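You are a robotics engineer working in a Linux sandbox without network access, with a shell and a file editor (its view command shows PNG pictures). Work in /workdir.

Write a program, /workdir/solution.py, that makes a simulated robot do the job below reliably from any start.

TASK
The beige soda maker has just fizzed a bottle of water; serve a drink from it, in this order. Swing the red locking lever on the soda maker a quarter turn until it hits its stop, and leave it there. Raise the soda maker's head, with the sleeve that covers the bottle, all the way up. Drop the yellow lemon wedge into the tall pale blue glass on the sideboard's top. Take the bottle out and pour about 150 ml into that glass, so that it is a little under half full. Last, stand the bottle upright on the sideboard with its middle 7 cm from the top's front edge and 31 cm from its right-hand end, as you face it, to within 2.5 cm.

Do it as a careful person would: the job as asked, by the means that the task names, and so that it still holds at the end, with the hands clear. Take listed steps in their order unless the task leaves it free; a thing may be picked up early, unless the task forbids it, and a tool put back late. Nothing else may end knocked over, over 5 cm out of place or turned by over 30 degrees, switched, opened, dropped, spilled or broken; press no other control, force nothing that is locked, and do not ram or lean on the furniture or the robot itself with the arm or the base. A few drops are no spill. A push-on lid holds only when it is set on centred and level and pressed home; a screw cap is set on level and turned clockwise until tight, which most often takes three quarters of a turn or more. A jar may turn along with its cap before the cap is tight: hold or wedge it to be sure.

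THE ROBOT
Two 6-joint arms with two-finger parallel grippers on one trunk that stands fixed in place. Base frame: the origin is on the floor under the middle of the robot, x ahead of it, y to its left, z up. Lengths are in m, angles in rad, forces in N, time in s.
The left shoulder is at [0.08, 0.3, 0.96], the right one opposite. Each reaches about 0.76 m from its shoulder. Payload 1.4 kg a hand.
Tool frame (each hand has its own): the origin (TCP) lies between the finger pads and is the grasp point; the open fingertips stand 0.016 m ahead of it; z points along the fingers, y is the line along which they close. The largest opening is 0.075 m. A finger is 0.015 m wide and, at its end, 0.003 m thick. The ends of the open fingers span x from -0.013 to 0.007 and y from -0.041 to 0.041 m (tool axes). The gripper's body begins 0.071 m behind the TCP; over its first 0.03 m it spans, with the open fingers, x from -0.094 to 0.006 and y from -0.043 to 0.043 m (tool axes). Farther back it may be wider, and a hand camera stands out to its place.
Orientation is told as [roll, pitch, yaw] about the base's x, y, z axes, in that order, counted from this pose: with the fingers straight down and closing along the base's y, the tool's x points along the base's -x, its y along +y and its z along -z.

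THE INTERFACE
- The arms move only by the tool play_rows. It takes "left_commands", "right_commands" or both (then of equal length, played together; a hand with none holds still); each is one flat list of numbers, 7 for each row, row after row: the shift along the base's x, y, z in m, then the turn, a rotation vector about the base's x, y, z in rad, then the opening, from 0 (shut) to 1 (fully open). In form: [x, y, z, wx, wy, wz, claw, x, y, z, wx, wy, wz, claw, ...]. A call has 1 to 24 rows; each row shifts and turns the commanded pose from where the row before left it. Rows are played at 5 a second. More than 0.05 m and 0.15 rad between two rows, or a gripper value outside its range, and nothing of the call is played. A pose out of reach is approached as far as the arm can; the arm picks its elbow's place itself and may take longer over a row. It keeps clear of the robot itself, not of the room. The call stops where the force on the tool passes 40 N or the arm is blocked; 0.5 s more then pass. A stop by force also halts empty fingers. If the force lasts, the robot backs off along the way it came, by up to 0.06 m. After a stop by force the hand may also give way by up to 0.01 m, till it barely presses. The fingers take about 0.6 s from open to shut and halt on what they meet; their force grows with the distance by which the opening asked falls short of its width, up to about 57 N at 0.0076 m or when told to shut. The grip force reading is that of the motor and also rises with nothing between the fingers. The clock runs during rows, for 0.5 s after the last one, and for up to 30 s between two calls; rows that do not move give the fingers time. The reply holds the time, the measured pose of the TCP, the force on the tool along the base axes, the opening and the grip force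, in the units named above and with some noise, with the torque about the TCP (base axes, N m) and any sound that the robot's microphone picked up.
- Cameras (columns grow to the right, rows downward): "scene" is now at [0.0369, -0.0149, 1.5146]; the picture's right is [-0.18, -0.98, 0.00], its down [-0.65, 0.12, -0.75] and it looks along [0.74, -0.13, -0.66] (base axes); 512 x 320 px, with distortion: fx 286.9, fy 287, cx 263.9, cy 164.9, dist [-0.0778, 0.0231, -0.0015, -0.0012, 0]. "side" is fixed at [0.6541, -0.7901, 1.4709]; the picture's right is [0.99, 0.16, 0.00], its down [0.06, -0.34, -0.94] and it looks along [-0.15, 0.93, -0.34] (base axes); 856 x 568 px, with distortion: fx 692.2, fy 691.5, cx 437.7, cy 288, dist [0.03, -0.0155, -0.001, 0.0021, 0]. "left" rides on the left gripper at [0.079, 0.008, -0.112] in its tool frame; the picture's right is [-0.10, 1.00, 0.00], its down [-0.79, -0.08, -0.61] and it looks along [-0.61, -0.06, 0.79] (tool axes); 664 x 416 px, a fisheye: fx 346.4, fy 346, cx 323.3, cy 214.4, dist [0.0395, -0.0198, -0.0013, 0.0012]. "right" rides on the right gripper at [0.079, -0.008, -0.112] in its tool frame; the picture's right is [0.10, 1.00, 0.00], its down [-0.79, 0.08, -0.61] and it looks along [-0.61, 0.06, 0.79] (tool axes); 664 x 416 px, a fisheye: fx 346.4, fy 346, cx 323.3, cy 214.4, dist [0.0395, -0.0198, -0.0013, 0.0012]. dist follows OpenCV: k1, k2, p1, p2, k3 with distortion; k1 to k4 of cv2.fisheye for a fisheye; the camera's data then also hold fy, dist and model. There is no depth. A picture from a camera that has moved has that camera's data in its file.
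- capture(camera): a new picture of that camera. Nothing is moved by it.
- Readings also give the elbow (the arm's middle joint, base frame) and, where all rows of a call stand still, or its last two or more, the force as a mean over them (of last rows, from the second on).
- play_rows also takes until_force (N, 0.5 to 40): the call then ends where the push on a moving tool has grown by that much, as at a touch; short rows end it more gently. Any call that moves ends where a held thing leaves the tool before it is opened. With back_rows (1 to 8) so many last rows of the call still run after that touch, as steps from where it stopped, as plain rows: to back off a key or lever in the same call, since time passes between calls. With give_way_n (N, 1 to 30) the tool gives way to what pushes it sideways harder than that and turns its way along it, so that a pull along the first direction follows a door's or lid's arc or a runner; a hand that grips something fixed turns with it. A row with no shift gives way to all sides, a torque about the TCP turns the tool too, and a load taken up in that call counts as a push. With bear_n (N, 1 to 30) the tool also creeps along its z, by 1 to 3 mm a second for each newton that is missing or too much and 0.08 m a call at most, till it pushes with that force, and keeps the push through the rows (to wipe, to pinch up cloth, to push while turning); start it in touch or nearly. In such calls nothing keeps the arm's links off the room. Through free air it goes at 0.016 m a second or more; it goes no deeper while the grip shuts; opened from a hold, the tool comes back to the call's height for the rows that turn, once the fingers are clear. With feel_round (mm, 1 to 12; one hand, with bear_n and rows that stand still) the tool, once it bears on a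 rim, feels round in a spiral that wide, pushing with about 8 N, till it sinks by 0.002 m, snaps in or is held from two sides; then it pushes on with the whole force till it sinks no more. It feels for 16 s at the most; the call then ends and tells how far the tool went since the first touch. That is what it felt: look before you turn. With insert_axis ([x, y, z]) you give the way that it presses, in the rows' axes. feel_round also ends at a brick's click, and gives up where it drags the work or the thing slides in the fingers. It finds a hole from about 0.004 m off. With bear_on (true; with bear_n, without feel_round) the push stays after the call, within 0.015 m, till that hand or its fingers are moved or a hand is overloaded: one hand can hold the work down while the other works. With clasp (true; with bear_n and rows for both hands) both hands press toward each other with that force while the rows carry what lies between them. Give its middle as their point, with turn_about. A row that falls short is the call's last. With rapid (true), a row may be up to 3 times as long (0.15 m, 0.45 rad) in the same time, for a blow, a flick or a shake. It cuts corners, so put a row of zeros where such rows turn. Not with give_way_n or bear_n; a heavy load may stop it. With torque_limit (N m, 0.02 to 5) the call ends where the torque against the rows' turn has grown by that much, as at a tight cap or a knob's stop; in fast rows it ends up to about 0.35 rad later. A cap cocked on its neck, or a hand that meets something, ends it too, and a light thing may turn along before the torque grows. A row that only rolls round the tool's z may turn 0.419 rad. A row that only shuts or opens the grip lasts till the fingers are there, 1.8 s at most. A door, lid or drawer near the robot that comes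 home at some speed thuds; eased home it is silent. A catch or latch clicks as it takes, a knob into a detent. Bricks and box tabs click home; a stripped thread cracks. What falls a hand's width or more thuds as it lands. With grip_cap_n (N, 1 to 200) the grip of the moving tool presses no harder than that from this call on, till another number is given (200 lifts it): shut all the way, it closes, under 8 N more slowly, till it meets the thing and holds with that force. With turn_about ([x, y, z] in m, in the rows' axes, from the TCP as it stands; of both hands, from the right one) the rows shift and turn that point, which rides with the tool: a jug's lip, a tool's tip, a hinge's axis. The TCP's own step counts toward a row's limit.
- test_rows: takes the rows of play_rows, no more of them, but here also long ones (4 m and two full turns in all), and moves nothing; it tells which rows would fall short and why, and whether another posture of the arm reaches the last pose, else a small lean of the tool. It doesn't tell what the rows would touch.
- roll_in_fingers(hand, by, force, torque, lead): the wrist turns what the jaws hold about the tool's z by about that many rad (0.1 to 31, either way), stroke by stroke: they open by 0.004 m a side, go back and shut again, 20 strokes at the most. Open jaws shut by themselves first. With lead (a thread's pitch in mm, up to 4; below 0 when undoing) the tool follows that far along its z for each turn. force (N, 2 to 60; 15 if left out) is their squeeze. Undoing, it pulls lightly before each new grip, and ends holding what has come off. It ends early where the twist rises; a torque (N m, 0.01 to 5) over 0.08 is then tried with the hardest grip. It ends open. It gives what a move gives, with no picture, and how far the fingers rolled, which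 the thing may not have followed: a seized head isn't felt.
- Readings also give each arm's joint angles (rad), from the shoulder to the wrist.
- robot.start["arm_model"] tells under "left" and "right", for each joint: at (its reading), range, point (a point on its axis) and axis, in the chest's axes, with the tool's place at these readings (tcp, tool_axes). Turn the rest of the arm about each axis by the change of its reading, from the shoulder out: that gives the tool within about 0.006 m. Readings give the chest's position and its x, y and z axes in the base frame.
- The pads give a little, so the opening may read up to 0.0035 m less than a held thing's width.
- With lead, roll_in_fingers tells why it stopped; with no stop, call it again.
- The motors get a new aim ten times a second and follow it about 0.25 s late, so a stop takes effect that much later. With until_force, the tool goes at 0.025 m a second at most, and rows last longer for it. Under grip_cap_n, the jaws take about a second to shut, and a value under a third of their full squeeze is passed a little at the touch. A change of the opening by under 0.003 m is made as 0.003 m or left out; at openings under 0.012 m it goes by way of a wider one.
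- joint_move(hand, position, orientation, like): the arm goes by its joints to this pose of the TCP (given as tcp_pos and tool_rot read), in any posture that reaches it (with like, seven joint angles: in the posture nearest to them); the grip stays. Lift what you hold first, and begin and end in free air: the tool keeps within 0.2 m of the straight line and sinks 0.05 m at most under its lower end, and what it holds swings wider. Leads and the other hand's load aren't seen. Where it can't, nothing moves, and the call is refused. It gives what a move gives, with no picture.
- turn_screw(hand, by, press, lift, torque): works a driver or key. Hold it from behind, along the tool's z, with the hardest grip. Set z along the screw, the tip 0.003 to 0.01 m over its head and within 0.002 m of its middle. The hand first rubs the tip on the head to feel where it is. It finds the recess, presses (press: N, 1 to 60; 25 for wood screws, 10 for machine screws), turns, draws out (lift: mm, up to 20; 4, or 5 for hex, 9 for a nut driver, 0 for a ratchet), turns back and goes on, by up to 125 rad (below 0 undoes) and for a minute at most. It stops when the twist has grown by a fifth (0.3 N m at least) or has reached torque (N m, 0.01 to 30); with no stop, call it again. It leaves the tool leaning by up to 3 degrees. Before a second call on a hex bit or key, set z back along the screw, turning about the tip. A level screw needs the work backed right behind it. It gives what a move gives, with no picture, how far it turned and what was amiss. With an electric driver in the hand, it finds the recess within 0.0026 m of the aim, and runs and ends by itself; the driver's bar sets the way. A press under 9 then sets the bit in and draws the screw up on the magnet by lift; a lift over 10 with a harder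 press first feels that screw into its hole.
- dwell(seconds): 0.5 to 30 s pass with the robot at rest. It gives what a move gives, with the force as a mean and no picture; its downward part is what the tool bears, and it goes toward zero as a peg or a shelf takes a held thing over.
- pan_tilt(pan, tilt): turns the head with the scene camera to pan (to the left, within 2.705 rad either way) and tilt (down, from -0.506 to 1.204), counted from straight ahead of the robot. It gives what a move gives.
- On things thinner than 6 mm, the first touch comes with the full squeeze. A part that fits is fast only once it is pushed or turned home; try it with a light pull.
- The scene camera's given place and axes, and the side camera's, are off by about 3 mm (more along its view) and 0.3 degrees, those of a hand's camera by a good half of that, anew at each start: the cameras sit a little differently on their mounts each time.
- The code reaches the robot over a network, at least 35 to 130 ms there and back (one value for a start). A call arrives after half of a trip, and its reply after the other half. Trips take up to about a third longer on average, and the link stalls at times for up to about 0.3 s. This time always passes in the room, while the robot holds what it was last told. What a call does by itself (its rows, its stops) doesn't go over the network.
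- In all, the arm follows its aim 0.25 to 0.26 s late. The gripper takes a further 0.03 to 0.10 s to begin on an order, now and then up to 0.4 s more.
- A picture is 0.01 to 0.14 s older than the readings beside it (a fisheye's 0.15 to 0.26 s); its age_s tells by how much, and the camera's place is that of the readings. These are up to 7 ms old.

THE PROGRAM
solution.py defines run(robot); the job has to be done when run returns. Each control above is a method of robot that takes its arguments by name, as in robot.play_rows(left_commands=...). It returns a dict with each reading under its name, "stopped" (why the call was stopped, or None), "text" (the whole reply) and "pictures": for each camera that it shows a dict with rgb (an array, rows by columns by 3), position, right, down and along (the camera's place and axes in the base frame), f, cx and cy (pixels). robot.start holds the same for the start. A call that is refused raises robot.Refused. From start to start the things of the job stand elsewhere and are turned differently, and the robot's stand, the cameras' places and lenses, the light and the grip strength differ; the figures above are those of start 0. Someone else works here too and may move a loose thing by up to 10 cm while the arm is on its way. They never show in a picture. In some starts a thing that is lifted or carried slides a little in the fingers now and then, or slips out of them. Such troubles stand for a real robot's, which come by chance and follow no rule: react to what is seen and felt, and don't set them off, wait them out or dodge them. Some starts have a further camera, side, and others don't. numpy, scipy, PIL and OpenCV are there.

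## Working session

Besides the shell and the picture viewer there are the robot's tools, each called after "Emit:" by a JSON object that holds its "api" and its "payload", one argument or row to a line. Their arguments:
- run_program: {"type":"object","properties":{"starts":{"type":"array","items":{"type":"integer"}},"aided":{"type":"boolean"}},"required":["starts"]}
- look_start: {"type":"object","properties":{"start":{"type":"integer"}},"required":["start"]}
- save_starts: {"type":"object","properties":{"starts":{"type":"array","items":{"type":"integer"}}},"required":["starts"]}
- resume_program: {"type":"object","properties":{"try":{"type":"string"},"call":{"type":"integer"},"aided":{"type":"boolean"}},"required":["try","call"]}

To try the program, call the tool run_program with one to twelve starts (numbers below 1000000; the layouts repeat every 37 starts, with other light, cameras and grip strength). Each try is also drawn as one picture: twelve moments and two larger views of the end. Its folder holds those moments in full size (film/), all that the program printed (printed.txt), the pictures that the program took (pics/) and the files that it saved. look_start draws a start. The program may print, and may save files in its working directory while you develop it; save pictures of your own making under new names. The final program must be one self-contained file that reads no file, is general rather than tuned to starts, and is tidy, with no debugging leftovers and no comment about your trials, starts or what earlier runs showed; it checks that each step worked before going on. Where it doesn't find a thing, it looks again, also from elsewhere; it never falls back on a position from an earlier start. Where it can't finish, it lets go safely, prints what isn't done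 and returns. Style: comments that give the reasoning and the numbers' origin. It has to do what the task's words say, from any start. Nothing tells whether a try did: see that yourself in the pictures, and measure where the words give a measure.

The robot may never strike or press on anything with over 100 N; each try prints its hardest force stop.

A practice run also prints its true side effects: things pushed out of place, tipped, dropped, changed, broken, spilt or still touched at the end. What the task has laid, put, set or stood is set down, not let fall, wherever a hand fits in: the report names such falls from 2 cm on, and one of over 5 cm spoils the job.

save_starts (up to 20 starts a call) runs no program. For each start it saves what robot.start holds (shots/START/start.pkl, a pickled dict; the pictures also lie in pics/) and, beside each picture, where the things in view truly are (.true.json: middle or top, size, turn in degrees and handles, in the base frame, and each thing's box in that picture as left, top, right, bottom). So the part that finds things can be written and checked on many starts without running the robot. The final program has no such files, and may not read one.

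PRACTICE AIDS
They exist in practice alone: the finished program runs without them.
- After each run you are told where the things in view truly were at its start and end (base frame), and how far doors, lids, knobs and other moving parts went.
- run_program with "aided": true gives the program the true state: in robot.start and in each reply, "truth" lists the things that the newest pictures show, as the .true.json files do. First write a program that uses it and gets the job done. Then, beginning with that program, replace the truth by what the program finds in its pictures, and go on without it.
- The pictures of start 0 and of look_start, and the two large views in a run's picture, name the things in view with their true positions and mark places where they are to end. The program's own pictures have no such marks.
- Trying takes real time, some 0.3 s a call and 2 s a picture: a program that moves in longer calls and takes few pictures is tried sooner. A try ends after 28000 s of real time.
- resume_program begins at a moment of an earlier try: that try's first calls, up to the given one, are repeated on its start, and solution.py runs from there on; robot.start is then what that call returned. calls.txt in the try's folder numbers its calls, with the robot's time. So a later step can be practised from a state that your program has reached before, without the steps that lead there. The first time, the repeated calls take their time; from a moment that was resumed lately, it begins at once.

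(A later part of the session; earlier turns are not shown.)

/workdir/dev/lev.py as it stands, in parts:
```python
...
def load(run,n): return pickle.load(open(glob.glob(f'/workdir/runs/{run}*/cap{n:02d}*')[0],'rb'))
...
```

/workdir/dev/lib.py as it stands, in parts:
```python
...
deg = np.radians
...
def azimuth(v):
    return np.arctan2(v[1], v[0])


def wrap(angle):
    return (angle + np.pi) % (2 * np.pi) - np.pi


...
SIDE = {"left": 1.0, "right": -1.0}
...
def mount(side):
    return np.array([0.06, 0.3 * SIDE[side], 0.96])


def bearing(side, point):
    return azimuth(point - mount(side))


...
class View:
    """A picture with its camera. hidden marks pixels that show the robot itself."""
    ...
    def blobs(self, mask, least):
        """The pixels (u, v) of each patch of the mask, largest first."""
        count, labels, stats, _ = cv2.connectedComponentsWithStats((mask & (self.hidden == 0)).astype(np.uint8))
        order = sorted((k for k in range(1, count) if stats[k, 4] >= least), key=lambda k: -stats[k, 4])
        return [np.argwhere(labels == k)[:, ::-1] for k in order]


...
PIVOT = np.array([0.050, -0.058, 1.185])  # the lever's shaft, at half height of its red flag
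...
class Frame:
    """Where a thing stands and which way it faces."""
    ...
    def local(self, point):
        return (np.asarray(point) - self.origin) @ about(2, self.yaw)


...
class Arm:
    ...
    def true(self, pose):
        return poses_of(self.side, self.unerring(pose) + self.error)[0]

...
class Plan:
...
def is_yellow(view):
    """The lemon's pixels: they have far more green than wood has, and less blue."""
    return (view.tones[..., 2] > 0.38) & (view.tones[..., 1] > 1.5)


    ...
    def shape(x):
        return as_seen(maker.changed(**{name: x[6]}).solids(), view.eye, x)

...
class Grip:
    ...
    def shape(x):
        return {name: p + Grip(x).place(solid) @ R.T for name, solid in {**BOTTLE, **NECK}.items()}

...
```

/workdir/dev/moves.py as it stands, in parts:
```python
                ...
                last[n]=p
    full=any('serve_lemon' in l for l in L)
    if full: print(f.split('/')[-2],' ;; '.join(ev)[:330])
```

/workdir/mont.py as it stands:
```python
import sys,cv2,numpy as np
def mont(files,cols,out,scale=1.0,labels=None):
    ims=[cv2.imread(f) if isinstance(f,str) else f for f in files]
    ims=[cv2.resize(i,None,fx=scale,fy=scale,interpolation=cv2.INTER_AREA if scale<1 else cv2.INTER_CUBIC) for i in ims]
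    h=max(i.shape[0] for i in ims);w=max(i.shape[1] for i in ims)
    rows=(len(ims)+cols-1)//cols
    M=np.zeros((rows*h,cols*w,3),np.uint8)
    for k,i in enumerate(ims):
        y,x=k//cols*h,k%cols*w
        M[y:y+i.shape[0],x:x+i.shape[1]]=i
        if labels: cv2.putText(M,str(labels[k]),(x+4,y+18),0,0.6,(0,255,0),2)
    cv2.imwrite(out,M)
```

```bash
cd /workdir && cat dev/moves.py | head -30; python3 dev/moves.py | tail -40; grep -H -E "plan_pick|set_gap 0.000.*F [0-9]\.|TROUBLE serve|END serve" runs/04[2-4]*/log.txt | sed -E 's#runs/##; s#/log.txt:\[([0-9]+) [^]]*\] +# \1 #; s/  +/ /g; s/\[ /[/; s/_start/\//; s/\| lever.*wedge/wedge/; s/glass.*//; s/room [0-9]+ //; s/miss.*//; s/serve_lemon//' | cut -c1-125
```

```text
import glob,re,numpy as np
for f in sorted(glob.glob('/workdir/runs/0[2-9]*/log.txt')):
    L=open(f).read().split('\n');last={};ev=[]
    for l in L:
        for n in('wedge','glass','bottle'):
            m=re.search(n+r' \[\s*(-?\d+)\s+(-?\d+)\s+(-?\d+)\]',l)
            if m and '|' in l or (m and 'START' in l):
                p=np.array(m.groups(),int)
                if n in last and np.linalg.norm(p-last[n])>20 and abs(p[2]-last[n][2])<3: ev.append(f"{n} {last[n][:2]}->{p[:2]} d{np.linalg.norm(p-last[n]):.0f} {l[:12]} {l[l.find(']')+1:][:60].strip()}")
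                last[n]=p
    full=any('serve_lemon' in l for l in L)
    if full: print(f.split('/')[-2],' ;; '.join(ev)[:330])
036_start0 wedge [495 181]->[545 166] d52 [55 110s w32 TROUBLE serve_lemon the lemon wedge isn't where it was seen
036_start1 bottle [538 153]->[486 168] d54 [180 217s w1 find_again [491 169 860] | lever 85 pivot [632 -50] lif
036_start10 bottle [590 -20]->[560 -44] d38 [148 199s w9 find_again [567 -40 860] | lever 89 pivot [ 719 -285] l
036_start14 wedge [ 671 -191]->[ 640 -161] d43 [150 191s w8 find_again [614  35 860] | lever 90 pivot [ 758 -126] l ;; glass [ 669 -195]->[ 636 -160] d48 [150 191s w8 find_again [614  35 860] | lever 90 pivot [ 758 -126] l ;; bottle [604  38]->[560  19] d48 [169 215s w9 find_again [570  17 860] | lever 90 pivot [ 758 -126] l
036_start2 
036_start23 
039_start0 
039_start1 
039_start14 
039_start23 
039_start5 
042_start10 
042_start14 
042_start20 bottle [ 431 -325]->[ 409 -320] d23 [169 213s w1 find_again [ 411 -320  860] | lever 90 pivot [ 582 -568
042_start26 bottle [656 147]->[654 119] d28 [36 66s w217 fit_moving score 0.37 n 458 shift [ 0  3 -8] turn [ 2. ;; bottle [654 116]->[679 122] d26 [142 281s w1 fit_moving score 0.75 n 505 shift [-25 -13   3] turn [- ;; wedge [559 347]->[574 326] d26 [211 399s w2 TROUBLE serve_lemon the fingers missed the lemon wedge | le ;; wedge [574 326]-
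042_start3 
042_start33 bottle [669  -7]->[ 385 -181] d333 [127 168s w9 END pour_drink | lever 90 pivot [665 -84] lift 135 wedge [4
042_start7 wedge [611 171]->[554 141] d64 [49 86s w281 TROUBLE serve_lemon the lemon wedge isn't where it was seen
044_start12 bottle [581  34]->[555  25] d28 [147 202s w1 find_again [562  26 860] | lever 90 pivot [ 681 -100] l
044_start17 
044_start19 wedge [561 235]->[633 256] d75 [90 180s w60 TROUBLE serve_lemon the lemon wedge isn't where it was seen ;; wedge [633 256]->[653 262] d21 [93 187s w62 locate_maker [ 702   62 1185] 0.4 | lever 90 pivot [703
044_start21 
044_start27 bottle [460  21]->[ 547 -160] d201 [617 519s w5 TROUBLE pour_drink too little water shows in the glass | le ;; bottle [ 506 -151]->[451 -16] d146 [836 654s w6 TROUBLE pour_drink too little water shows in the glass | le
044_start28 wedge [566 136]->[557 194] d59 [98 154s w51 TROUBLE serve_lemon the lemon wedge isn't where it was seen
044_start3 wedge [507 403]->[493 326] d78 [81 148s w48 TROUBLE serve_lemon the lemon wedge isn't where it was seen
044_start34 
044_start5 bottle [591 176]->[522 126] d85 [195 236s w1 find_again [530 127 860] | lever 90 pivot [703   1] lif
044_start8 wedge [704 148]->[783 184] d87 [54 94s w310 TROUBLE serve_lemon the lemon wedge isn't where it was seen
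042/10 46 plan_pick l c0.93 spare 11 p [714 89 873] az -38 pitch -30 wyaw -21 roll 13 gap 0.054 width=0.014
042/10 56 set_gap 0.000 -> 0.0132 F 6.8 
042/10 69 END  wedge [ 417 -262 876] 
042/14 24 set_gap 0.000 -> 0.0487 F 6.1 
042/14 45 plan_pick r c0.19 spare 74 p [576 -25 875] az 8 pitch -42 wyaw -18 roll 17 gap 0.054 width=0.014
042/14 56 set_gap 0.000 -> 0.0132 F 6.6 
042/14 69 END  wedge [ 674 -195 876] 
042/20 30 set_gap 0.000 -> 0.0456 F 5.4 
042/20 48 plan_pick r c0.35 spare 40 p [618 -331 878] az -34 pitch -55 wyaw -18 roll 43 gap 0.054 width=0.014
042/20 58 set_gap 0.000 -> 0.0132 F 9.0 
042/20 71 END  wedge [ 459 -575 876] 
042/26 123 set_gap 0.000 -> 0.0480 F 4.9 
042/26 162 plan_pick l c2.94 spare 66 p [536 342 879] az 56 pitch -55 wyaw 28 roll -80 gap 0.054 width=0.014
042/26 174 TROUBLE  the fingers 
042/26 179 plan_pick l c3.14 spare 64 p [543 352 880] az -34 pitch -55 wyaw -23 roll 83 gap 0.054 width=0.014
042/26 189 set_gap 0.000 -> 0.0000 F 0.0 
042/26 192 TROUBLE  the fingers 
042/26 197 plan_pick l c3.19 spare 111 p [553 350 875] az 6 pitch -42 wyaw 0 roll -0 gap 0.075 width=0.044
042/26 208 set_gap 0.000 -> 0.0006 F 0.0 
042/26 211 TROUBLE  the fingers 
042/26 216 plan_pick l c3.46 spare 105 p [569 334 877] az -37 pitch -42 wyaw -33 roll 51 gap 0.054 width=0.014
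042/26 227 set_gap 0.000 -> 0.0147 F 4.9 
042/26 239 END  wedge [473 42 867] 
042/26 240 plan_pick r c0.29 spare 68 p [472 40 877] az 29 pitch -55 wyaw -6 roll 9 gap 0.054 width=0.014
042/26 247 TROUBLE  the lemon wedge isn't where it was seen wedge [562 7 867] 
042/26 252 plan_pick r c0.57 spare 81 p [557 5 875] az 21 pitch -42 wyaw -9 roll 8 gap 0.054 width=0.014
042/26 262 set_gap 0.000 -> 0.0135 F 7.1 
042/26 275 END  wedge [724 -71 876] 
042/3 35 set_gap 0.000 -> 0.0426 F 4.4 
042/3 55 plan_pick l c0.11 spare 108 p [502 400 877] az 23 pitch -55 wyaw 7 roll -10 gap 0.054 width=0.014
042/3 66 set_gap 0.000 -> 0.0132 F 7.6 
042/3 78 END  wedge [548 -90 876] 
042/33 48 plan_pick l c0.99 spare 12 p [705 157 878] az -23 pitch -42 wyaw -7 roll 37 gap 0.054 width=0.014
042/33 58 set_gap 0.000 -> 0.0150 F 4.9 
042/33 72 END  wedge [460 -99 876] 
042/7 42 plan_pick l c0.22 spare 42 p [611 171 877] az -3 pitch -55 wyaw 6 roll -9 gap 0.054 width=0.014
042/7 49 TROUBLE  the lemon wedge isn't where it was seen wedge [554 141 867] 
042/7 54 plan_pick l c0.37 spare 117 p [552 141 875] az -8 pitch -42 wyaw 9 roll -8 gap 0.054 width=0.014
042/7 63 set_gap 0.000 -> 0.0137 F 6.6 
042/7 76 END  wedge [506 -194 876] 
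043/26 48 set_gap 0.000 -> 0.0435 F 6.8 
043/27 32 set_gap 0.000 -> 0.0488 F 7.1 
043/3 54 set_gap 0.000 -> 0.0421 F 4.1 
044/12 24 set_gap 0.000 -> 0.0506 F 9.5 
044/12 45 plan_pick l c0.83 spare 30 p [676 210 875] az -59 pitch -30 wyaw -49 roll 56 gap 0.054 width=0.014
044/12 53 set_gap 0.000 -> 0.0147 F 6.2 
044/12 65 END  wedge [ 592 -186 876] 
044/17 22 set_gap 0.000 -> 0.0456 F 4.9 
044/17 45 plan_pick r c1.02 spare 40 p [520 159 875] az 4 pitch -30 wyaw -40 roll 44 gap 0.054 width=0.014
044/17 54 set_gap 0.000 -> 0.0133 F 6.3 
044/17 66 END  wedge [670 -221 876] 
044/19 84 plan_pick l c0.69 spare 60 p [555 236 879] az -38 pitch -70 wyaw -9 roll 72 gap 0.054 width=0.014
044/19 90 TROUBLE  the lemon wedge isn't where it was seen wedge [633 256 867] 
044/19 96 plan_pick NONE
044/19 96 TROUBLE  no hand gets at the lemon wedge wedge [653 262 867] 
044/19 100 plan_pick NONE
044/19 100 TROUBLE  no hand gets at the lemon wedge wedge [653 262 867] 
044/19 104 plan_pick NONE
044/19 104 TROUBLE  no hand gets at the lemon wedge wedge [653 262 867] 
044/19 108 plan_pick NONE
044/19 108 TROUBLE  no hand gets at the lemon wedge wedge [653 262 867] 
044/19 112 plan_pick NONE
044/19 112 TROUBLE  no hand gets at the lemon wedge wedge [653 262 867] 
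044/19 116 plan_pick NONE
044/19 116 TROUBLE  no hand gets at the lemon wedge wedge [653 262 867] 
044/21 46 plan_pick l c0.99 spare 15 p [695 158 877] az -23 pitch -42 wyaw -8 roll 22 gap 0.054 width=0.014
044/21 57 set_gap 0.000 -> 0.0143 F 5.6 
044/21 69 END  wedge [431 2 876] 
044/27 54 plan_pick l c0.32 spare 37 p [518 210 877] az -1 pitch -85 wyaw 0 roll -95 gap 0.054 width=0.014
044/27 56 TROUBLE  the left hand has no clear way wedge [517 205 867] 
044/27 62 plan_pick l c0.34 spare 31 p [518 210 877] az -21 pitch -85 wyaw -0 roll 80 gap 0.054 width=0.014
044/27 64 TROUBLE  the left hand has no clear way wedge [517 205 867] 
044/27 70 plan_pick l c0.44 spare 54 p [517 213 879] az -61 pitch -70 wyaw -15 roll 79 gap 0.054 width=0.014
044/27 79 set_gap 0.000 -> 0.0136 F 5.6 
044/27 92 END  wedge [542 -43 876] 
044/28 46 plan_pick l c1.49 spare 99 p [558 146 879] az -7 pitch -30 wyaw 10 roll -21 gap 0.075 width=0.044
044/28 55 set_gap 0.000 -> 0.0000 F 0.0 
044/28 58 TROUBLE  the fingers 
044/28 64 plan_pick l c1.66 spare 66 p [572 146 880] az -27 pitch -55 wyaw -7 roll -5 gap 0.075 width=0.044
044/28 73 set_gap 0.000 -> 0.0399 F 6.7 
044/28 75 TROUBLE  the left hand was stopped: stopped in row 6 (left hand): the held thing left the tool; the commanded pose 
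044/28 85 TROUBLE  the lemon wedge slipped out wedge [566 136 867] 
044/28 92 plan_pick r c1.78 spare 29 p [560 136 879] az 11 pitch -30 wyaw -30 roll 35 gap 0.075 width=0.044
044/28 98 TROUBLE  the lemon wedge isn't where it was seen wedge [557 194 867] 
044/28 104 plan_pick l c0.90 spare 37 p [558 199 879] az -52 pitch -70 wyaw -13 roll 68 gap 0.054 width=0.014
044/28 117 set_gap 0.000 -> 0.0135 F 5.9 
044/28 129 END  wedge [634 -105 876] 
044/3 72 plan_pick l c0.12 spare 106 p [501 399 877] az 23 pitch -55 wyaw 7 roll -10 gap 0.054 width=0.014
044/3 81 TROUBLE  the lemon wedge isn't where it was seen wedge [493 326 867] 
044/3 87 plan_pick l c0.23 spare 87 p [491 324 877] az 13 pitch -70 wyaw 4 roll -10 gap 0.054 width=0.014
044/3 95 set_gap 0.000 -> 0.0134 F 7.4 
044/3 107 END  wedge [536 -91 876] 
044/34 41 set_gap 0.000 -> 0.0456 F 7.2 
044/34 63 plan_pick l c0.98 spare 16 p [681 169 877] az -22 pitch -42 wyaw -8 roll 22 gap 0.054 width=0.014
044/34 71 set_gap 0.000 -> 0.0133 F 7.1 
044/34 83 END  wedge [443 -51 876] 
044/5 44 plan_pick l c0.43 spare 66 p [534 97 878] az -74 pitch -55 wyaw -28 roll 65 gap 0.054 width=0.014
044/5 55 set_gap 0.000 -> 0.0136 F 7.4 
044/5 67 END  wedge [553 -93 876] 
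044/8 47 plan_pick l c1.12 spare 15 p [696 157 877] az -33 pitch -42 wyaw -17 roll 31 gap 0.054 width=0.014
044/8 54 TROUBLE  the lemon wedge isn't where it was seen wedge [783 184 867] 
044/8 60 plan_pick NONE
044/8 60 TROUBLE  no hand gets at the lemon wedge wedge [783 184 867] 
044/8 64 plan_pick NONE
044/8 64 TROUBLE  no hand gets at the lemon wedge wedge [783 184 867] 
044/8 68 plan_pick NONE
044/8 68 TROUBLE  no hand gets at the lemon wedge wedge [783 184 867] 
044/8 72 plan_pick NONE
044/8 72 TROUBLE  no hand gets at the lemon wedge wedge [783 184 867] 
044/8 76 plan_pick NONE
044/8 76 TROUBLE  no hand gets at the lemon wedge wedge [783 184 867] 
044/8 80 plan_pick NONE
044/8 80 TROUBLE  no hand gets at the lemon wedge wedge [783 184 867] 
```

```bash
cd /workdir && cat > dev/t_w0.py <<'E'
import sys,glob,pickle
sys.path[:0]=['/workdir','/workdir/dev']
from lib import *
from mont import *
ims=[];L=[]
for f in sorted(glob.glob('/workdir/runs/04[24]*/cap*sight_lemon*'))[1::3]:
    c=pickle.load(open(f,'rb'));v=View(c['cam']);b=v.blobs(is_yellow(v),100)
    if not b: continue
    u,w=b[0].mean(0).astype(int)
    im=np.pad(v.rgb[:,:,::-1],((70,70),(70,70),(0,0)))[w:w+140,u:u+140][::-1,::-1]
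    ims.append(cv2.resize(np.ascontiguousarray(im),None,fx=1.8,fy=1.8,interpolation=cv2.INTER_CUBIC));L.append(f.split('/')[-2][2:])
print(c['T']['lemon wedge'])
mont(ims[:18],6,'/workdir/v/a.png',1,L)
E
python3 dev/t_w0.py; python3 - <<'E'
import json,glob,numpy as np
fs=sorted(glob.glob('/workdir/shots/*/pics/*scene.true.json'),key=lambda f:int(f.split('/')[3]))
t=json.load(open(fs[19]));t=t if isinstance(t,list) else t.get('things',t)
print([x['name'] for x in t])
for x in t:
    if 'maker' not in x['name']: print({k:v for k,v in x.items() if k!='box'})
E
```

```text
{'name': 'lemon wedge', 'centre': [0.704, 0.148, 0.867], 'size': [0.044, 0.014, 0.014], 'yaw': 135.0, 'tilt': 0, 'foot_top_z': [0.86, 0.874]}
['soda maker catch', 'soda maker head', 'lemon wedge', 'tall glass', 'soda bottle', 'filter spigot', 'linen cupboard drawer', 'water filter', 'dispenser knob', 'fizz button', 'soda maker', 'filter reservoir', 'cereal dispenser']
{'name': 'lemon wedge', 'centre': [0.561, 0.235, 0.867], 'size': [0.044, 0.014, 0.014], 'yaw': 89.0, 'tilt': 0, 'foot_top_z': [0.86, 0.874]}
{'name': 'tall glass', 'centre': [0.58, -0.09, 0.925], 'size': [0.072, 0.07, 0.13], 'yaw': 2.0, 'tilt': 0, 'foot_top_z': [0.86, 0.99]}
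{'name': 'soda bottle', 'centre': [0.656, 0.119, 0.989], 'size': [0.08, 0.08, 0.23], 'yaw': 180.0, 'tilt': 0, 'foot_top_z': [0.874, 1.104]}
{'name': 'filter spigot', 'centre': [0.644, 0.379, 1.044], 'handles': [[0.644, 0.379, 1.055]], 'moves': 'turns', 'axis': [0.0, -1.0, 0.0], 'pivot': [0.644, 0.379, 1.024], 'now': 0.0, 'shut_open': [0.0, 60.0]}
{'name': 'linen cupboard drawer', 'centre': [0.624, 0.1, 0.733], 'handles': [[0.444, 0.1, 0.756]], 'moves': 'slides', 'axis': [-1.0, 0.0, 0.0], 'now': 0.0, 'shut_open': [0.0, 0.304]}
{'name': 'water filter', 'centre': [0.734, 0.379, 0.99], 'size': [0.156, 0.201, 0.26], 'yaw': -90.0, 'tilt': 0, 'foot_top_z': [0.86, 1.12]}
{'name': 'dispenser knob', 'centre': [0.606, 0.62, 1.026], 'handles': [[0.602, 0.62, 1.026]], 'moves': 'turns', 'axis': [1.0, 0.0, 0.0], 'pivot': [0.626, 0.62, 1.026], 'now': 0.0, 'shut_open': [0.0, 360.0]}
{'name': 'fizz button', 'centre': [0.661, 0.119, 1.159], 'moves': 'slides', 'axis': [0.0, 0.0, -1.0], 'now': -0.0, 'shut_open': [0.0, 0.003]}
{'name': 'filter reservoir', 'centre': [0.756, 0.379, 1.145], 'size': [0.16, 0.16, 0.15], 'yaw': -90.0, 'tilt': 0, 'foot_top_z': [1.07, 1.22]}
{'name': 'cereal dispenser', 'centre': [0.676, 0.62, 1.035], 'size': [0.17, 0.2, 0.35], 'yaw': -90.0, 'tilt': 0, 'foot_top_z': [0.86, 1.21]}
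```

View /workdir/v/a.png

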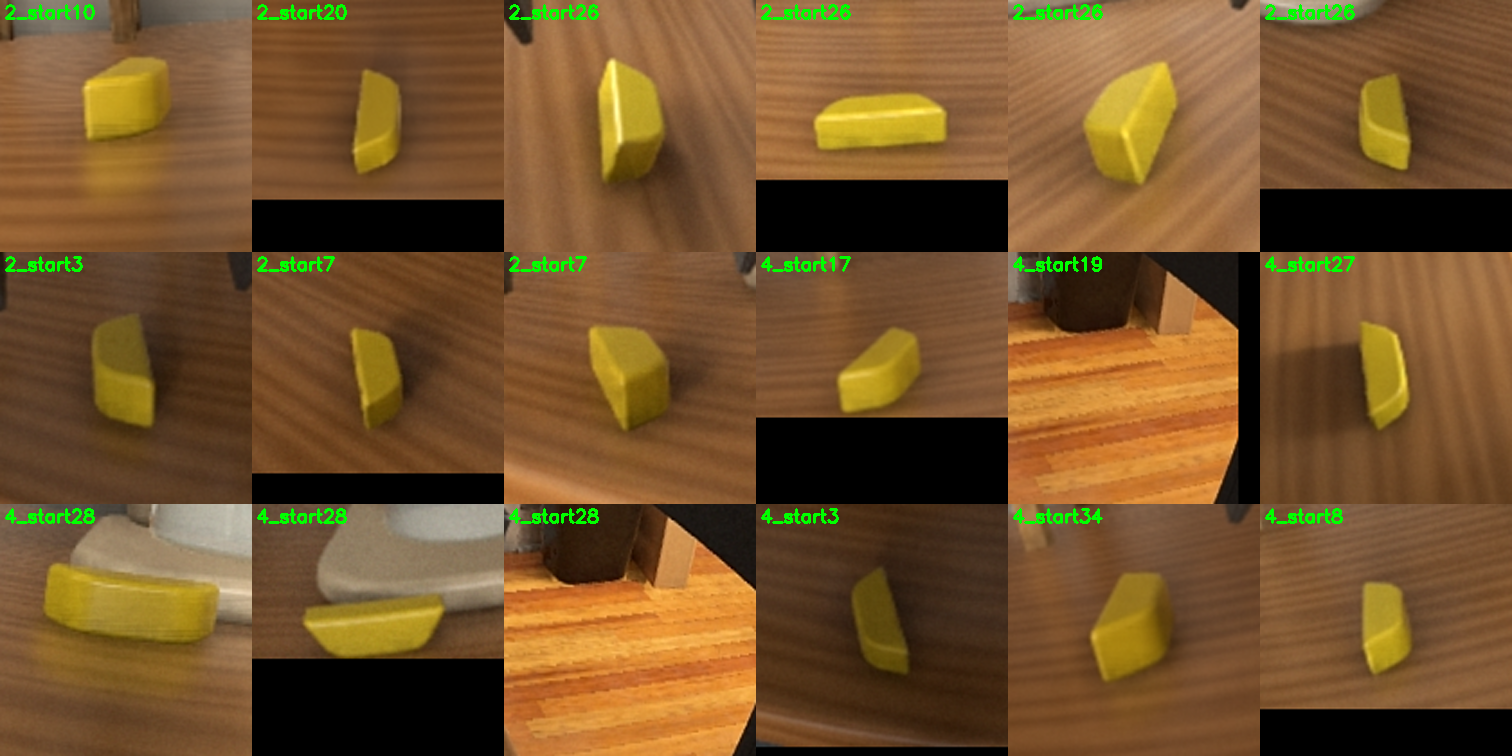

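```bash
cd /workdir && python3 - <<'E'
import json,glob,numpy as np,sys
sys.path.insert(0,'dev')
from lib import *
rows=[]
for s in range(37):
    T={}
    for f in glob.glob(f'shots/{s}/pics/*.true.json'):
        t=json.load(open(f));t=t if isinstance(t,list) else t.get('things',t)
        T.update({x['name']:x for x in t})
    b=T['soda bottle'];yaw=deg(T['soda maker']['yaw']+90)
    m=Frame(*b['centre'][:2],yaw);out=f"{s:2d} yaw {np.degrees(wrap(yaw)):4.0f}"
    for n in('filter reservoir','filter spigot','cereal dispenser','lemon wedge','tall glass','lid'):
        out+=f" {n[-5:]} "+(str(np.round(m.local(T[n]['centre'])[:2]*1000).astype(int)) if n in T else '-')
    w=np.array(T['lemon wedge']['centre']);d=[np.linalg.norm((w-mount(h))[:2]) for h in SIDE];h=list(SIDE)[int(np.argmin(d))]
    out+=f" d {min(d)*1000:.0f} askew {abs(np.degrees(wrap(2*(deg(T['lemon wedge']['yaw'])-bearing(h,w)))/2)):.0f} fyaw {T.get('water filter',{}).get('yaw',0)-T['soda maker']['yaw']:.0f}"
    print(re.sub(r'\[ +','[',re.sub(' +',' ',out)))
E
```

```text
 0 yaw 0 rvoir [100 260] pigot [-12 260] enser [20 498] wedge [-161 59] glass [52 -199] lid - d 451 askew 18 fyaw 0
 1 yaw -45 rvoir - pigot - enser - wedge [-168 177] glass [-153 -110] lid [117 -219] d 586 askew 24 fyaw 135
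 2 yaw 0 rvoir [100 260] pigot [-12 260] enser [20 480] wedge [-128 233] glass [-113 -193] lid - d 474 askew 13 fyaw 0
 3 yaw 0 rvoir [100 260] pigot [-12 260] enser [20 484] wedge [-149 267] glass [-125 -231] lid - d 459 askew 12 fyaw 0Traceback (most recent call last):
  File "<stdin>", line 10, in <module>
KeyError: 'soda maker'
```

```bash
cd /workdir && python3 - <<'E'
import json,glob,numpy as np,sys
sys.path.insert(0,'dev')
from lib import *
for s in range(37):
    T={}
    for f in [f for k in (s,s+37,s+111,s+74) for f in glob.glob(f'shots/{k}/pics/*.true.json')]:
        t=json.load(open(f));t=t if isinstance(t,list) else t.get('things',t)
        T={**{x['name']:x for x in t},**T}
    b=T['soda bottle'];yaw=azimuth(np.array(T['soda maker catch']['pivot'])-b['centre'])-azimuth(PIVOT)
    m=Frame(*b['centre'][:2],yaw);out=f"{s:2d} yaw {np.degrees(wrap(yaw)):4.0f}"
    for n in('filter reservoir','cereal dispenser','lemon wedge','tall glass','lid'):
        out+=f" {n[-5:]} "+(str(np.round(m.local(T[n]['centre'])[:2]*1000).astype(int)) if n in T else '-')
    w=np.array(T['lemon wedge']['centre']);d=[np.linalg.norm((w-mount(h))[:2]) for h in SIDE];h=list(SIDE)[int(np.argmin(d))]
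    out+=f" d {min(d)*1000:.0f} askew {abs(np.degrees(wrap(2*(deg(T['lemon wedge']['yaw'])-bearing(h,w)))/2)):.0f}"
    print(re.sub(r'\[ +','[',re.sub(' +',' ',out)))
E
```

```text
 0 yaw -0 rvoir [100 260] enser [20 498] wedge [-161 59] glass [52 -199] lid - d 451 askew 18
 1 yaw -45 rvoir - enser - wedge [-166 179] glass [-154 -108] lid [116 -220] d 586 askew 24
 2 yaw -0 rvoir [100 260] enser [20 480] wedge [-128 233] glass [-113 -193] lid - d 474 askew 13
 3 yaw -0 rvoir [100 260] enser [20 484] wedge [-149 267] glass [-125 -231] lid - d 459 askew 12
 4 yaw -0 rvoir [100 260] enser [20 597] wedge [-179 142] glass [-64 -129] lid - d 438 askew 9
 5 yaw -0 rvoir [100 260] enser - wedge [-127 32] glass [-110 -164] lid - d 513 askew 68
 6 yaw -0 rvoir [100 260] enser - wedge [-188 170] glass [24 -182] lid - d 411 askew 67
 7 yaw -45 rvoir - enser - wedge [-144 107] glass [34 -218] lid [192 -299] d 566 askew 13
 8 yaw -45 rvoir - enser - wedge [-86 132] glass [75 -142] lid [72 -220] d 662 askew 32
 9 yaw -0 rvoir [100 260] enser [20 481] wedge [-166 241] glass [-35 -178] lid - d 437 askew 85
10 yaw -45 rvoir - enser - wedge [-197 189] glass [-171 -270] lid [98 -220] d 696 askew 35
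11 yaw 0 rvoir - enser - wedge [-211 90] glass [-44 -256] lid - d 431 askew 32
12 yaw -45 rvoir - enser - wedge [-170 150] glass [44 -179] lid [195 -271] d 626 askew 65
13 yaw 0 rvoir - enser - wedge [-174 175] glass [-170 -207] lid - d 474 askew 67
14 yaw 0 rvoir - enser [20 635] wedge [-129 45] glass [-37 -130] lid - d 588 askew 25
15 yaw -0 rvoir [100 260] enser - wedge [-120 101] glass [7 -205] lid - d 489 askew 35
16 yaw -0 rvoir [100 260] enser [20 590] wedge [-123 191] glass [-24 -198] lid - d 480 askew 39
17 yaw -0 rvoir [100 260] enser [20 588] wedge [-132 179] glass [18 -198] lid - d 484 askew 8
18 yaw -0 rvoir - enser [20 470] wedge [-150 1] glass [-157 -268] lid - d 470 askew 22
19 yaw -0 rvoir [100 260] enser [20 501] wedge [-95 116] glass [-76 -209] lid - d 505 askew 84
20 yaw -44 rvoir - enser - wedge [-84 134] glass [-30 -151] lid [84 -221] d 565 askew 41
21 yaw -45 rvoir - enser - wedge [-87 133] glass [-177 -153] lid [75 -220] d 659 askew 32
22 yaw -0 rvoir [100 260] enser [20 611] wedge [-96 252] glass [-146 -101] lid - d 502 askew 12
23 yaw -0 rvoir [100 260] enser [20 593] wedge [-88 94] glass [-34 -210] lid - d 539 askew 38
24 yaw -45 rvoir - enser - wedge [-173 62] glass [-76 -120] lid [128 -220] d 499 askew 84
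25 yaw -45 rvoir - enser - wedge [-201 169] glass [-149 -278] lid [85 -221] d 601 askew 37
26 yaw -0 rvoir [100 260] enser [20 473] wedge [-117 196] glass [67 -226] lid - d 481 askew 76
27 yaw 0 rvoir - enser - wedge [-190 35] glass [-155 -210] lid - d 467 askew 79
28 yaw -0 rvoir [100 260] enser [20 470] wedge [-93 43] glass [-25 -201] lid - d 527 askew 69
29 yaw -0 rvoir [100 260] enser [20 485] wedge [-144 238] glass [-80 -200] lid - d 453 askew 39
30 yaw -0 rvoir [100 260] enser [20 629] wedge [-153 205] glass [-148 -185] lid - d 455 askew 73
31 yaw -0 rvoir [100 260] enser [20 462] wedge [-156 38] glass [-178 -189] lid - d 466 askew 33
32 yaw -0 rvoir [100 260] enser [20 459] wedge [-144 65] glass [-78 -327] lid - d 484 askew 48
33 yaw -45 rvoir - enser - wedge [-86 132] glass [-85 -212] lid [69 -220] d 664 askew 32
34 yaw -45 rvoir - enser - wedge [-84 134] glass [-119 -191] lid [84 -220] d 649 askew 32
35 yaw -45 rvoir - enser - wedge [-200 69] glass [-142 -203] lid [164 -220] d 539 askew 70
36 yaw -0 rvoir - enser - wedge [-115 200] glass [-164 -217] lid - d 486 askew 67
```

```bash
cd /workdir && python3 - <<'E'
import sys,glob,pickle,cv2
sys.path[:0]=['/workdir','/workdir/dev']
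from mont import *
ims=[];L=[]
for s in (8,10,19,27,12,36):
    st=pickle.load(open(f'shots/{s}/start.pkl','rb'));ims.append(cv2.resize(st['pictures']['scene']['rgb'][:,:,::-1],None,fx=1.05,fy=1.05));L.append(str(s))
for s,n in (('8',None),('19',None),('28',None)):
    f=sorted(glob.glob(f'runs/044_start{s}/cap*_left_fix*'))[-1];c=pickle.load(open(f,'rb'));ims.append(cv2.resize(c['cam']['rgb'][::-1,::-1,::-1].copy(),(ims[0].shape[1],ims[0].shape[0])));L.append(f[-25:])
mont(ims,3,'v/a.png',1,L)
E
```

```text
(no output)
```

View /workdir/v/a.png

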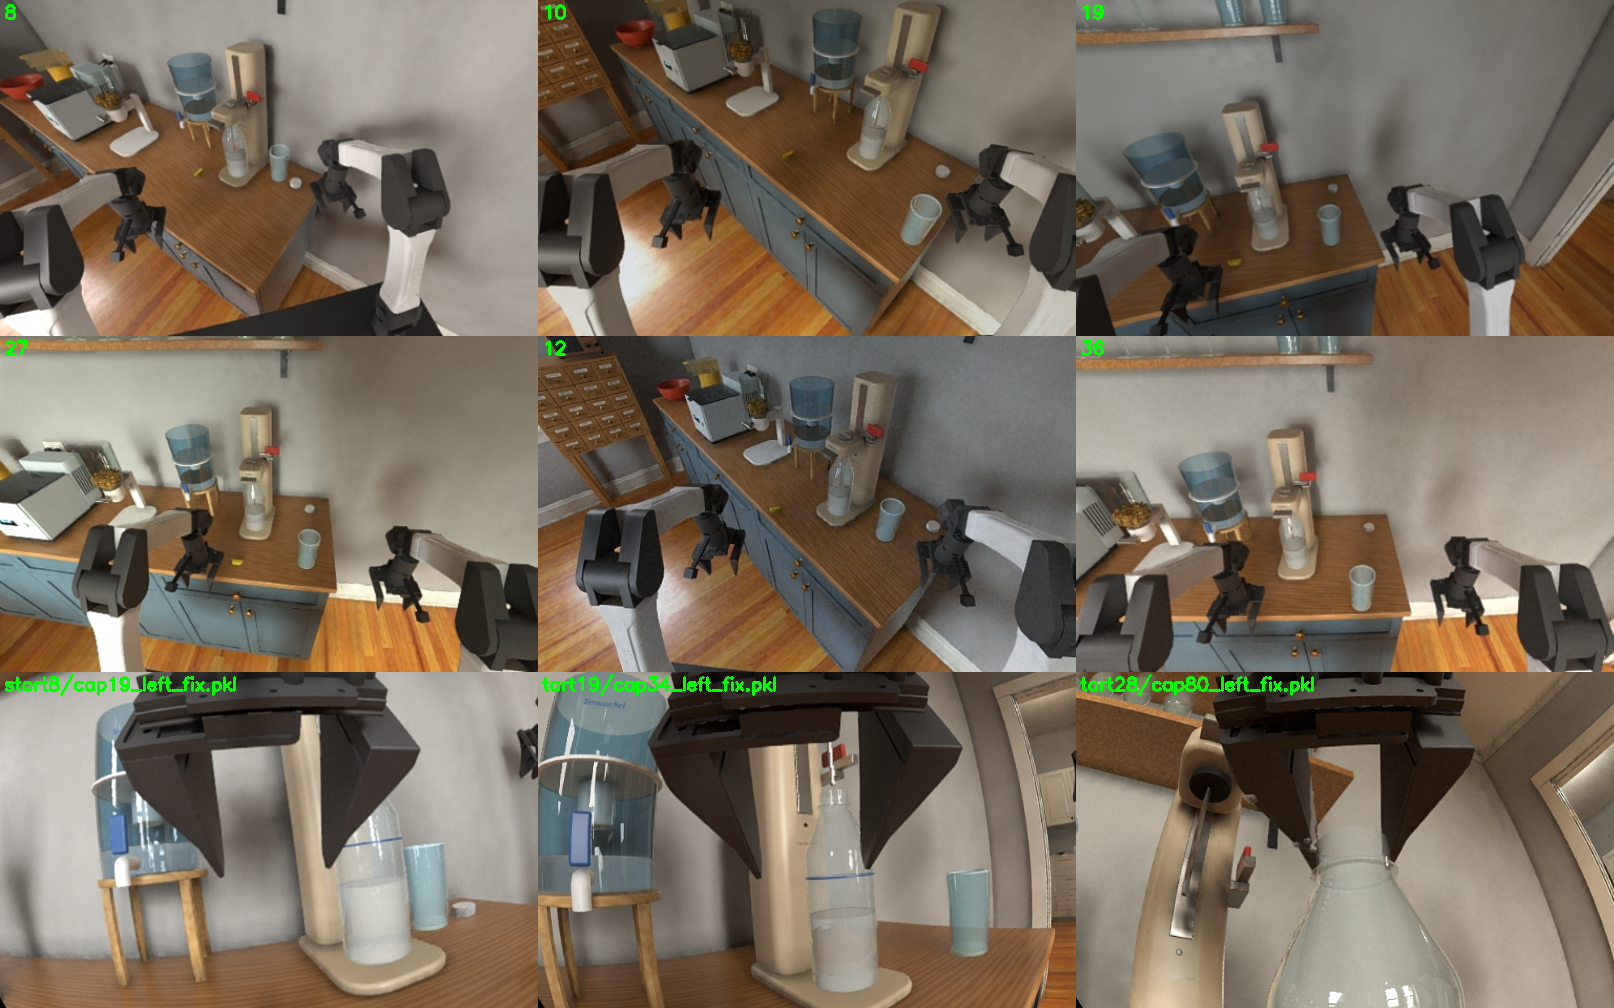

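```bash
cd /workdir && cat dev/fake.py dev/all.sh dev/fake_patch.py dev/t_pick.py | cut -c1-260; cat /tmp/sumf.py
```

```text
# development only: kinematic stand-in, finders fed by the truth
import sys,time,pickle,traceback,json,glob
sys.path[:0]=['/workdir','/workdir/dev']
import numpy as np, geo
import importlib.util
spec=importlib.util.spec_from_file_location('S','/tmp/final.py');S=importlib.util.module_from_spec(spec);spec.loader.exec_module(S)
np.set_printoptions(precision=3,suppress=True,linewidth=220)
LAY=pickle.load(open('/workdir/dev/layouts.pkl','rb'))
STEPS=('park','stand_off','approach','swing_lever','squeeze_head','lift_head','face_maker','pick_lemon','drop_lemon','take_bottle','tilt_to','pour','stand_bottle','lay_lemon_down')
class Robot:
    class Refused(Exception): pass
    def __init__(s,i):
        s.start=pickle.load(open(f'/workdir/shots/{i}/start.pkl','rb'));s.t=0;s.calls=0;s.pics=0;s.L=dict(LAY[i%37]);s.track=[];s.step='';s.log=[]
        s.state={k:v for k,v in s.start.items() if k!='pictures'}
    def reply(s):
        s.calls+=1;s.t+=0.12
        for a in s.work.arms:
            p,R=a.goal;k=a.side;pl=S.about(2,-S.SIDE[k]*S.PLAY*a.slack[0]);p,R=S.mount(k)+pl@(p-S.mount(k)),pl@R
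            s.state[k+'_tcp_pos']=list(p);s.state[k+'_tool_rot']=list(S.Rotation.from_matrix(R@S.FINGERS_DOWN).as_euler('xyz'))
            g=a.opening*S.FULL_GAP
            if a.opening==0: g={'squeeze_head':0.042,'pick_lemon':0.013,'take_bottle':0.034}.get(s.inside(('squeeze_head','pick_lemon','take_bottle')),s.state[k+'_finger_gap'] if len(a.load) else 0)
            if a.opening==0 and s.inside(('pick_lemon',)): g=s.work.pick.width
            s.state[k+'_finger_gap']=g
            s.track.append((s.t,k,p,R,g,len(a.load)))
        s.state.update(time_s=s.t,stopped=None,text='heard: click' if s.inside(('lift_head',)) else '')
        return dict(s.state)
    def inside(s,names):
        f=sys._getframe()
        while f:
            if f.f_code.co_name in names: return f.f_code.co_name
            f=f.f_back
    def play_rows(s,left_commands=None,right_commands=None,**kw):
        c=np.array(left_commands or right_commands).reshape(-1,7)
        assert len(c)<=24 and np.linalg.norm(c[:,:3],axis=1).max()<=0.05 and np.linalg.norm(c[:,3:6],axis=1).max()<=0.15
        k='left' if left_commands else 'right';p,Rm=s.told[k];P=[]
        for row in c: p=p+row[:3];Rm=S.turn(row[3:6])@Rm;P.append((p,Rm))
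        s.told[k]=(p,Rm);s.check(k,P)
        s.t+=0.2*len(c)+0.5;return s.reply()
    def check(s,k,P):
        Q,sp=S.joints_for(k,P)
        if sp.min()<0.004: s.bad.append(f"reach {sp.min()*1000:.0f} {s.inside(STEPS)}");s.log.append(f'      REACH {k} {sp.min():.4f} {s.inside(STEPS)} {Q[sp.argmin()]}')
    def joint_move(s,hand,**kw):
        s.told[hand]=next(a for a in s.work.arms if a.side==hand).told;s.check(hand,[s.told[hand]]);s.t+=1.2;return s.reply()
    def dwell(s,seconds): s.t+=seconds;return s.reply()
    def pan_tilt(s,**kw): s.t+=1;return s.reply()
    def capture(s,camera):
        s.pics+=1;s.t+=0.5
        return {'pictures':{camera:s.start['pictures'].get(camera,s.start['pictures']['scene'])}}
W=S.Workplace
init=W.__init__
def init2(w,robot): init(w,robot);robot.work=w;robot.told={a.side:a.told for a in w.arms};global R;R=robot
W.__init__=init2
exec(open('/workdir/dev/fake_patch.py').read())
def timed(name):
    f=getattr(S,name)
    def g(*a,**k):
        t=time.process_time();top=not R.inside_plan;R.inside_plan=True
        try: r=f(*a,**k)
        finally:
            if top: R.inside_plan=False
        if top:
            dt=time.process_time()-t;R.cpu[name]=R.cpu.get(name,0)+dt;R.t+=dt
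            if name!='find_way': R.log.append(f"   {name} "+(f"{r.arm.side[0]} c{r.cost:.2f} room {r.room*1000:.0f} spare {r.spare*1000:.0f} "+describe(r) if r else 'NONE'))
            elif r is None: R.log.append('   find_way NONE '+str([np.round(S.stance_of(a[0].side,[x])[0],2) for x in a[1:3]]))
        return r
    setattr(S,name,g)
def describe(r):
    p,Rm=r.poses[0];z=Rm[:,2];st=S.stance_of(r.arm.side,[r.poses[0]])[0]
    return f"az {np.degrees(S.azimuth(z)):.0f} pitch {np.degrees(np.arcsin(z[2])):.0f} wyaw {np.degrees(st[4]):.0f} roll {np.degrees(st[5]):.0f} gap {r.gap:.3f} "+' '.join(f"{k}={np.round(getattr(r,k),3)}" for k in('margin','width','hand') if hasattr(r,k))+(f'
for n in dir(S):
    if n.startswith('plan_') or n=='find_way': timed(n)
def logged(attempt):
    def at(w):
        try: r=attempt(w)
        except S.Trouble as e: R.log.append(f"{attempt.__name__} TROUBLE {e}");R.bad.append(str(e));raise
        R.log.append(f"{attempt.__name__} t={R.t:.0f}");R.seq.append(f"{attempt.__name__[:5]}:{R.t:.0f}");return r
    return at
S.STEPS[:]=[s._replace(attempt=logged(s.attempt)) for s in S.STEPS[:int(__import__('os').environ.get('LAST',9))]]
if __name__=='__main__':
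    verbose='-v' in sys.argv
    for i in eval(sys.argv[1]):
        r=Robot(i);r.cpu={};r.inside_plan=False;r.bad=[];r.seq=[]
        try: S.run(r)
        except Exception: traceback.print_exc()
        print(i,f"t {r.t:.0f} calls {r.calls} pics {r.pics} cpu {sum(r.cpu.values()):.0f}",' '.join(r.seq),set(r.bad) or '',flush=True)
        if verbose: print('\n'.join(r.log));print({k:round(v,1) for k,v in r.cpu.items()})
        pickle.dump((r.track,r.log),open(f'/tmp/track{i}.pkl','wb'))
cd /workdir; ./build.sh dev/harness.py; cd dev; export OMP_NUM_THREADS=1; (python3 fake.py "range(0,37,2)" -v > /tmp/f0.txt 2>&1 &  python3 fake.py "range(1,37,2)" -v > /tmp/f1.txt 2>&1; wait); grep -hE "^[0-9]+ t|^Not|Error|Trace" /tmp/f0.txt /tmp/f1.txt | so
S.find_maker=lambda v:(S.Maker(*R.L['maker']),np.zeros(6))
S.find_top=lambda v,m:S.Frame(*R.L['top'])
S.bottle_holds=lambda v,f:400.
S.find_glass=lambda v,s:R.L['glass']
S.find_lemon=lambda v,ok:R.L['lemon'] and S.Frame(*R.L['lemon'])
S.find_again=lambda v,so,foot,w:foot
W.locate_maker=lambda w:w.picture()
def fix(w,arm,off=None,solids=None): R.t+=1;return arm.look()
W.fix=fix
def measure(w,arm,name,expected,off=None): R.t+=1.5;arm.look();return expected,0.01
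W.measure=measure
S.touch_down=lambda arm,pose:(arm.follow([pose],0.05,rest=1),pose)[1]
lg=S.Arm.let_go
def let_go(arm,gap):
    p,Rm=arm.pose()
    if arm.holds=='wedge': R.L['lemon']=None if p[2]>0.95 else (*(p+Rm@S.PINCH)[:2],S.azimuth(Rm@(arm.load[-1,:3]-arm.load[0,:3])))
    lg(arm,gap)
S.Arm.let_go=let_go
S.floor_colours=lambda v,g:np.arange(10.)*(R.L['lemon'] is None)
S.seek=lambda *a,**k:S.Fit(np.zeros(6),np.ones(100))
def water_in(v,g):
    R.w=getattr(R,'w',0)+18
    return R.w if R.w>60 else None
S.water_in=water_in
S.sight_grip=lambda w,a:a.look()
W.read_lever=lambda w:w.picture()
import sys;sys.path[:0]=['/workdir','/workdir/dev']
from lib import *
import glob
for f in sorted(glob.glob('/workdir/runs/0[34]*/log.txt')):
    L=open(f).read().split('\n')
    for i,l in enumerate(L):
        m=re.search(r'plan_pick (\w) c([\d.]+) room (\S+) spare (\S+) p \[(.*?)\] az (\S+) pitch (\S+) wyaw (\S+) roll (\S+) gap (\S+) width=(\S+)',l)
        if not m: continue
        p=np.array(m[5].split(),float)/1000;side={'l':'left','r':'right'}[m[1]]
        best=min(deg(np.arange(-90,91,15)),key=lambda r:abs(np.degrees(stance_of(side,[(p,aim(deg(float(m[6])),deg(float(m[7])),r))])[0][5])-float(m[9])))
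        R=aim(deg(float(m[6])),deg(float(m[7])),best)
        res=next((x for x in L[i:i+40] if 'set_gap 0.000' in x or 'TROUBLE' in x),'');td=next((x for x in L[i:i+40] if 'touch_down' in x),'')
        ly=re.search(r'\), (\S+)\) true',L[i-1]);ask=np.degrees(np.arcsin(abs(level(R[:,1])@heading(deg(float(ly[1])))))) if ly else -1
        print(f.split('/')[-2].ljust(12),m[1],'pitch',m[7],'roll %4.0f slope %3.0f askew %3.0f'%(np.degrees(best),np.degrees(np.arcsin(abs(R[2,1]))),ask),'w',m[11],'|',re.sub(r' +',' ',td[td.find('at'):]),'|',re.sub(r' +',' ',res[res.find(']')+1:])[:50])
import pickle,sys
for pat in sys.argv[1:]:
    print('==',pat)
    for i in range(37):
        _,log=pickle.load(open(f'/tmp/track{i}.pkl','rb'))
        print('%2d'%i,' || '.join(l.strip()[len(pat)+1:] for l in log if l.strip().startswith(pat)))
```

```bash
cd /workdir && for d in runs/02[5-9]* runs/03[0-4]* runs/035_start0 runs/036_start0 runs/037* runs/038* runs/039_start0; do echo "$d $(grep -hE -A1 '^POUR_PATH|^TURN|^SPIN' $d/solution.py | tr -d '\n' | tr -s ' ' | cut -c1-170) | $(tail -c 200 $d/printed.txt | tr '\n' ' ' | cut -c1-100)"; done; ls runs/044_start5/film runs/044_start5/pics | head -30; ls /workdir; cat notes* 2>/dev/null | head
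```

```text
runs/025_start23  | 
runs/026_start23  | 
runs/027_start23  | 
runs/028_start23  | 
runs/029_start23  | 
runs/030_start23  | 
runs/031_start23  | 
runs/032_start23  | 
runs/033_start23  | 
runs/034_start23  | 
runs/035_start0 POUR_PATH = np.array([[0, 0.12, 0.16], [30, 0.06, 0.15], [55, 0.03, 0.11], [72, 0.018, 0.07], [79, 0.014, 0.05], [83, 0.013, 0.045]]) |  hand was stopped: out of reach) swing_lever!(the right hand was stopped: out of reach) swing_lever!
runs/036_start0 POUR_PATH = np.array([[0, 0.12, 0.16], [30, 0.06, 0.15], [55, 0.03, 0.11], [72, 0.018, 0.07], [79, 0.014, 0.05], [83, 0.013, 0.045]]) | swing-25 swing+46 raise+96 serve_lemon!(the lemon wedge isn't where it was seen) serve+146 pour_+192
runs/037_start11 POUR_PATH = np.array([[0, 0.12, 0.16], [30, 0.06, 0.15], [55, 0.03, 0.11], [72, 0.018, 0.07], [79, 0.014, 0.05], [83, 0.013, 0.045]]) | short by 0.006 m and 0.0 rad)'] beyond 2 q [ 0.531  1.218  0.     0.29  -0.239  1.763 -1.625] err mm
runs/038_start11 POUR_PATH = np.array([[0, 0.12, 0.16], [30, 0.06, 0.15], [55, 0.03, 0.11], [72, 0.018, 0.07], [79, 0.014, 0.05], [83, 0.013, 0.045]]) |  w164 
runs/038_start23 POUR_PATH = np.array([[0, 0.12, 0.16], [30, 0.06, 0.15], [55, 0.03, 0.11], [72, 0.018, 0.07], [79, 0.014, 0.05], [83, 0.013, 0.045]]) |  w353 
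runs/039_start0 POUR_PATH = np.array([[0, 0.12, 0.16], [30, 0.06, 0.15], [55, 0.03, 0.11], [72, 0.018, 0.07], [79, 0.014, 0.05], [83, 0.013, 0.045]]) | swing27<64> swing46<90> squee71<90> lift_105 serve139 pour_184 put_b203 | seen 163 ml, bottle 399 ->
runs/044_start5/film:
00_0s.png
01_1s.png
02_24s.png
03_49s.png
04_84s.png
05_85s.png
06_104s.png
07_121s.png
08_153s.png
09_190s.png
10_219s.png
11_236s.png

runs/044_start5/pics:
000_left.json
000_left.png
000_right.json
000_right.png
000_scene.json
000_scene.png
000_side.json
000_side.png
001_scene.json
001_scene.png
002_scene.json
002_scene.png
003_scene.json
003_scene.png
004_scene.json
__pycache__
build.sh
dev
geo.py
mont.py
pics
runs
shots
solution.py
src
src_036
start0
tab.py
v
```

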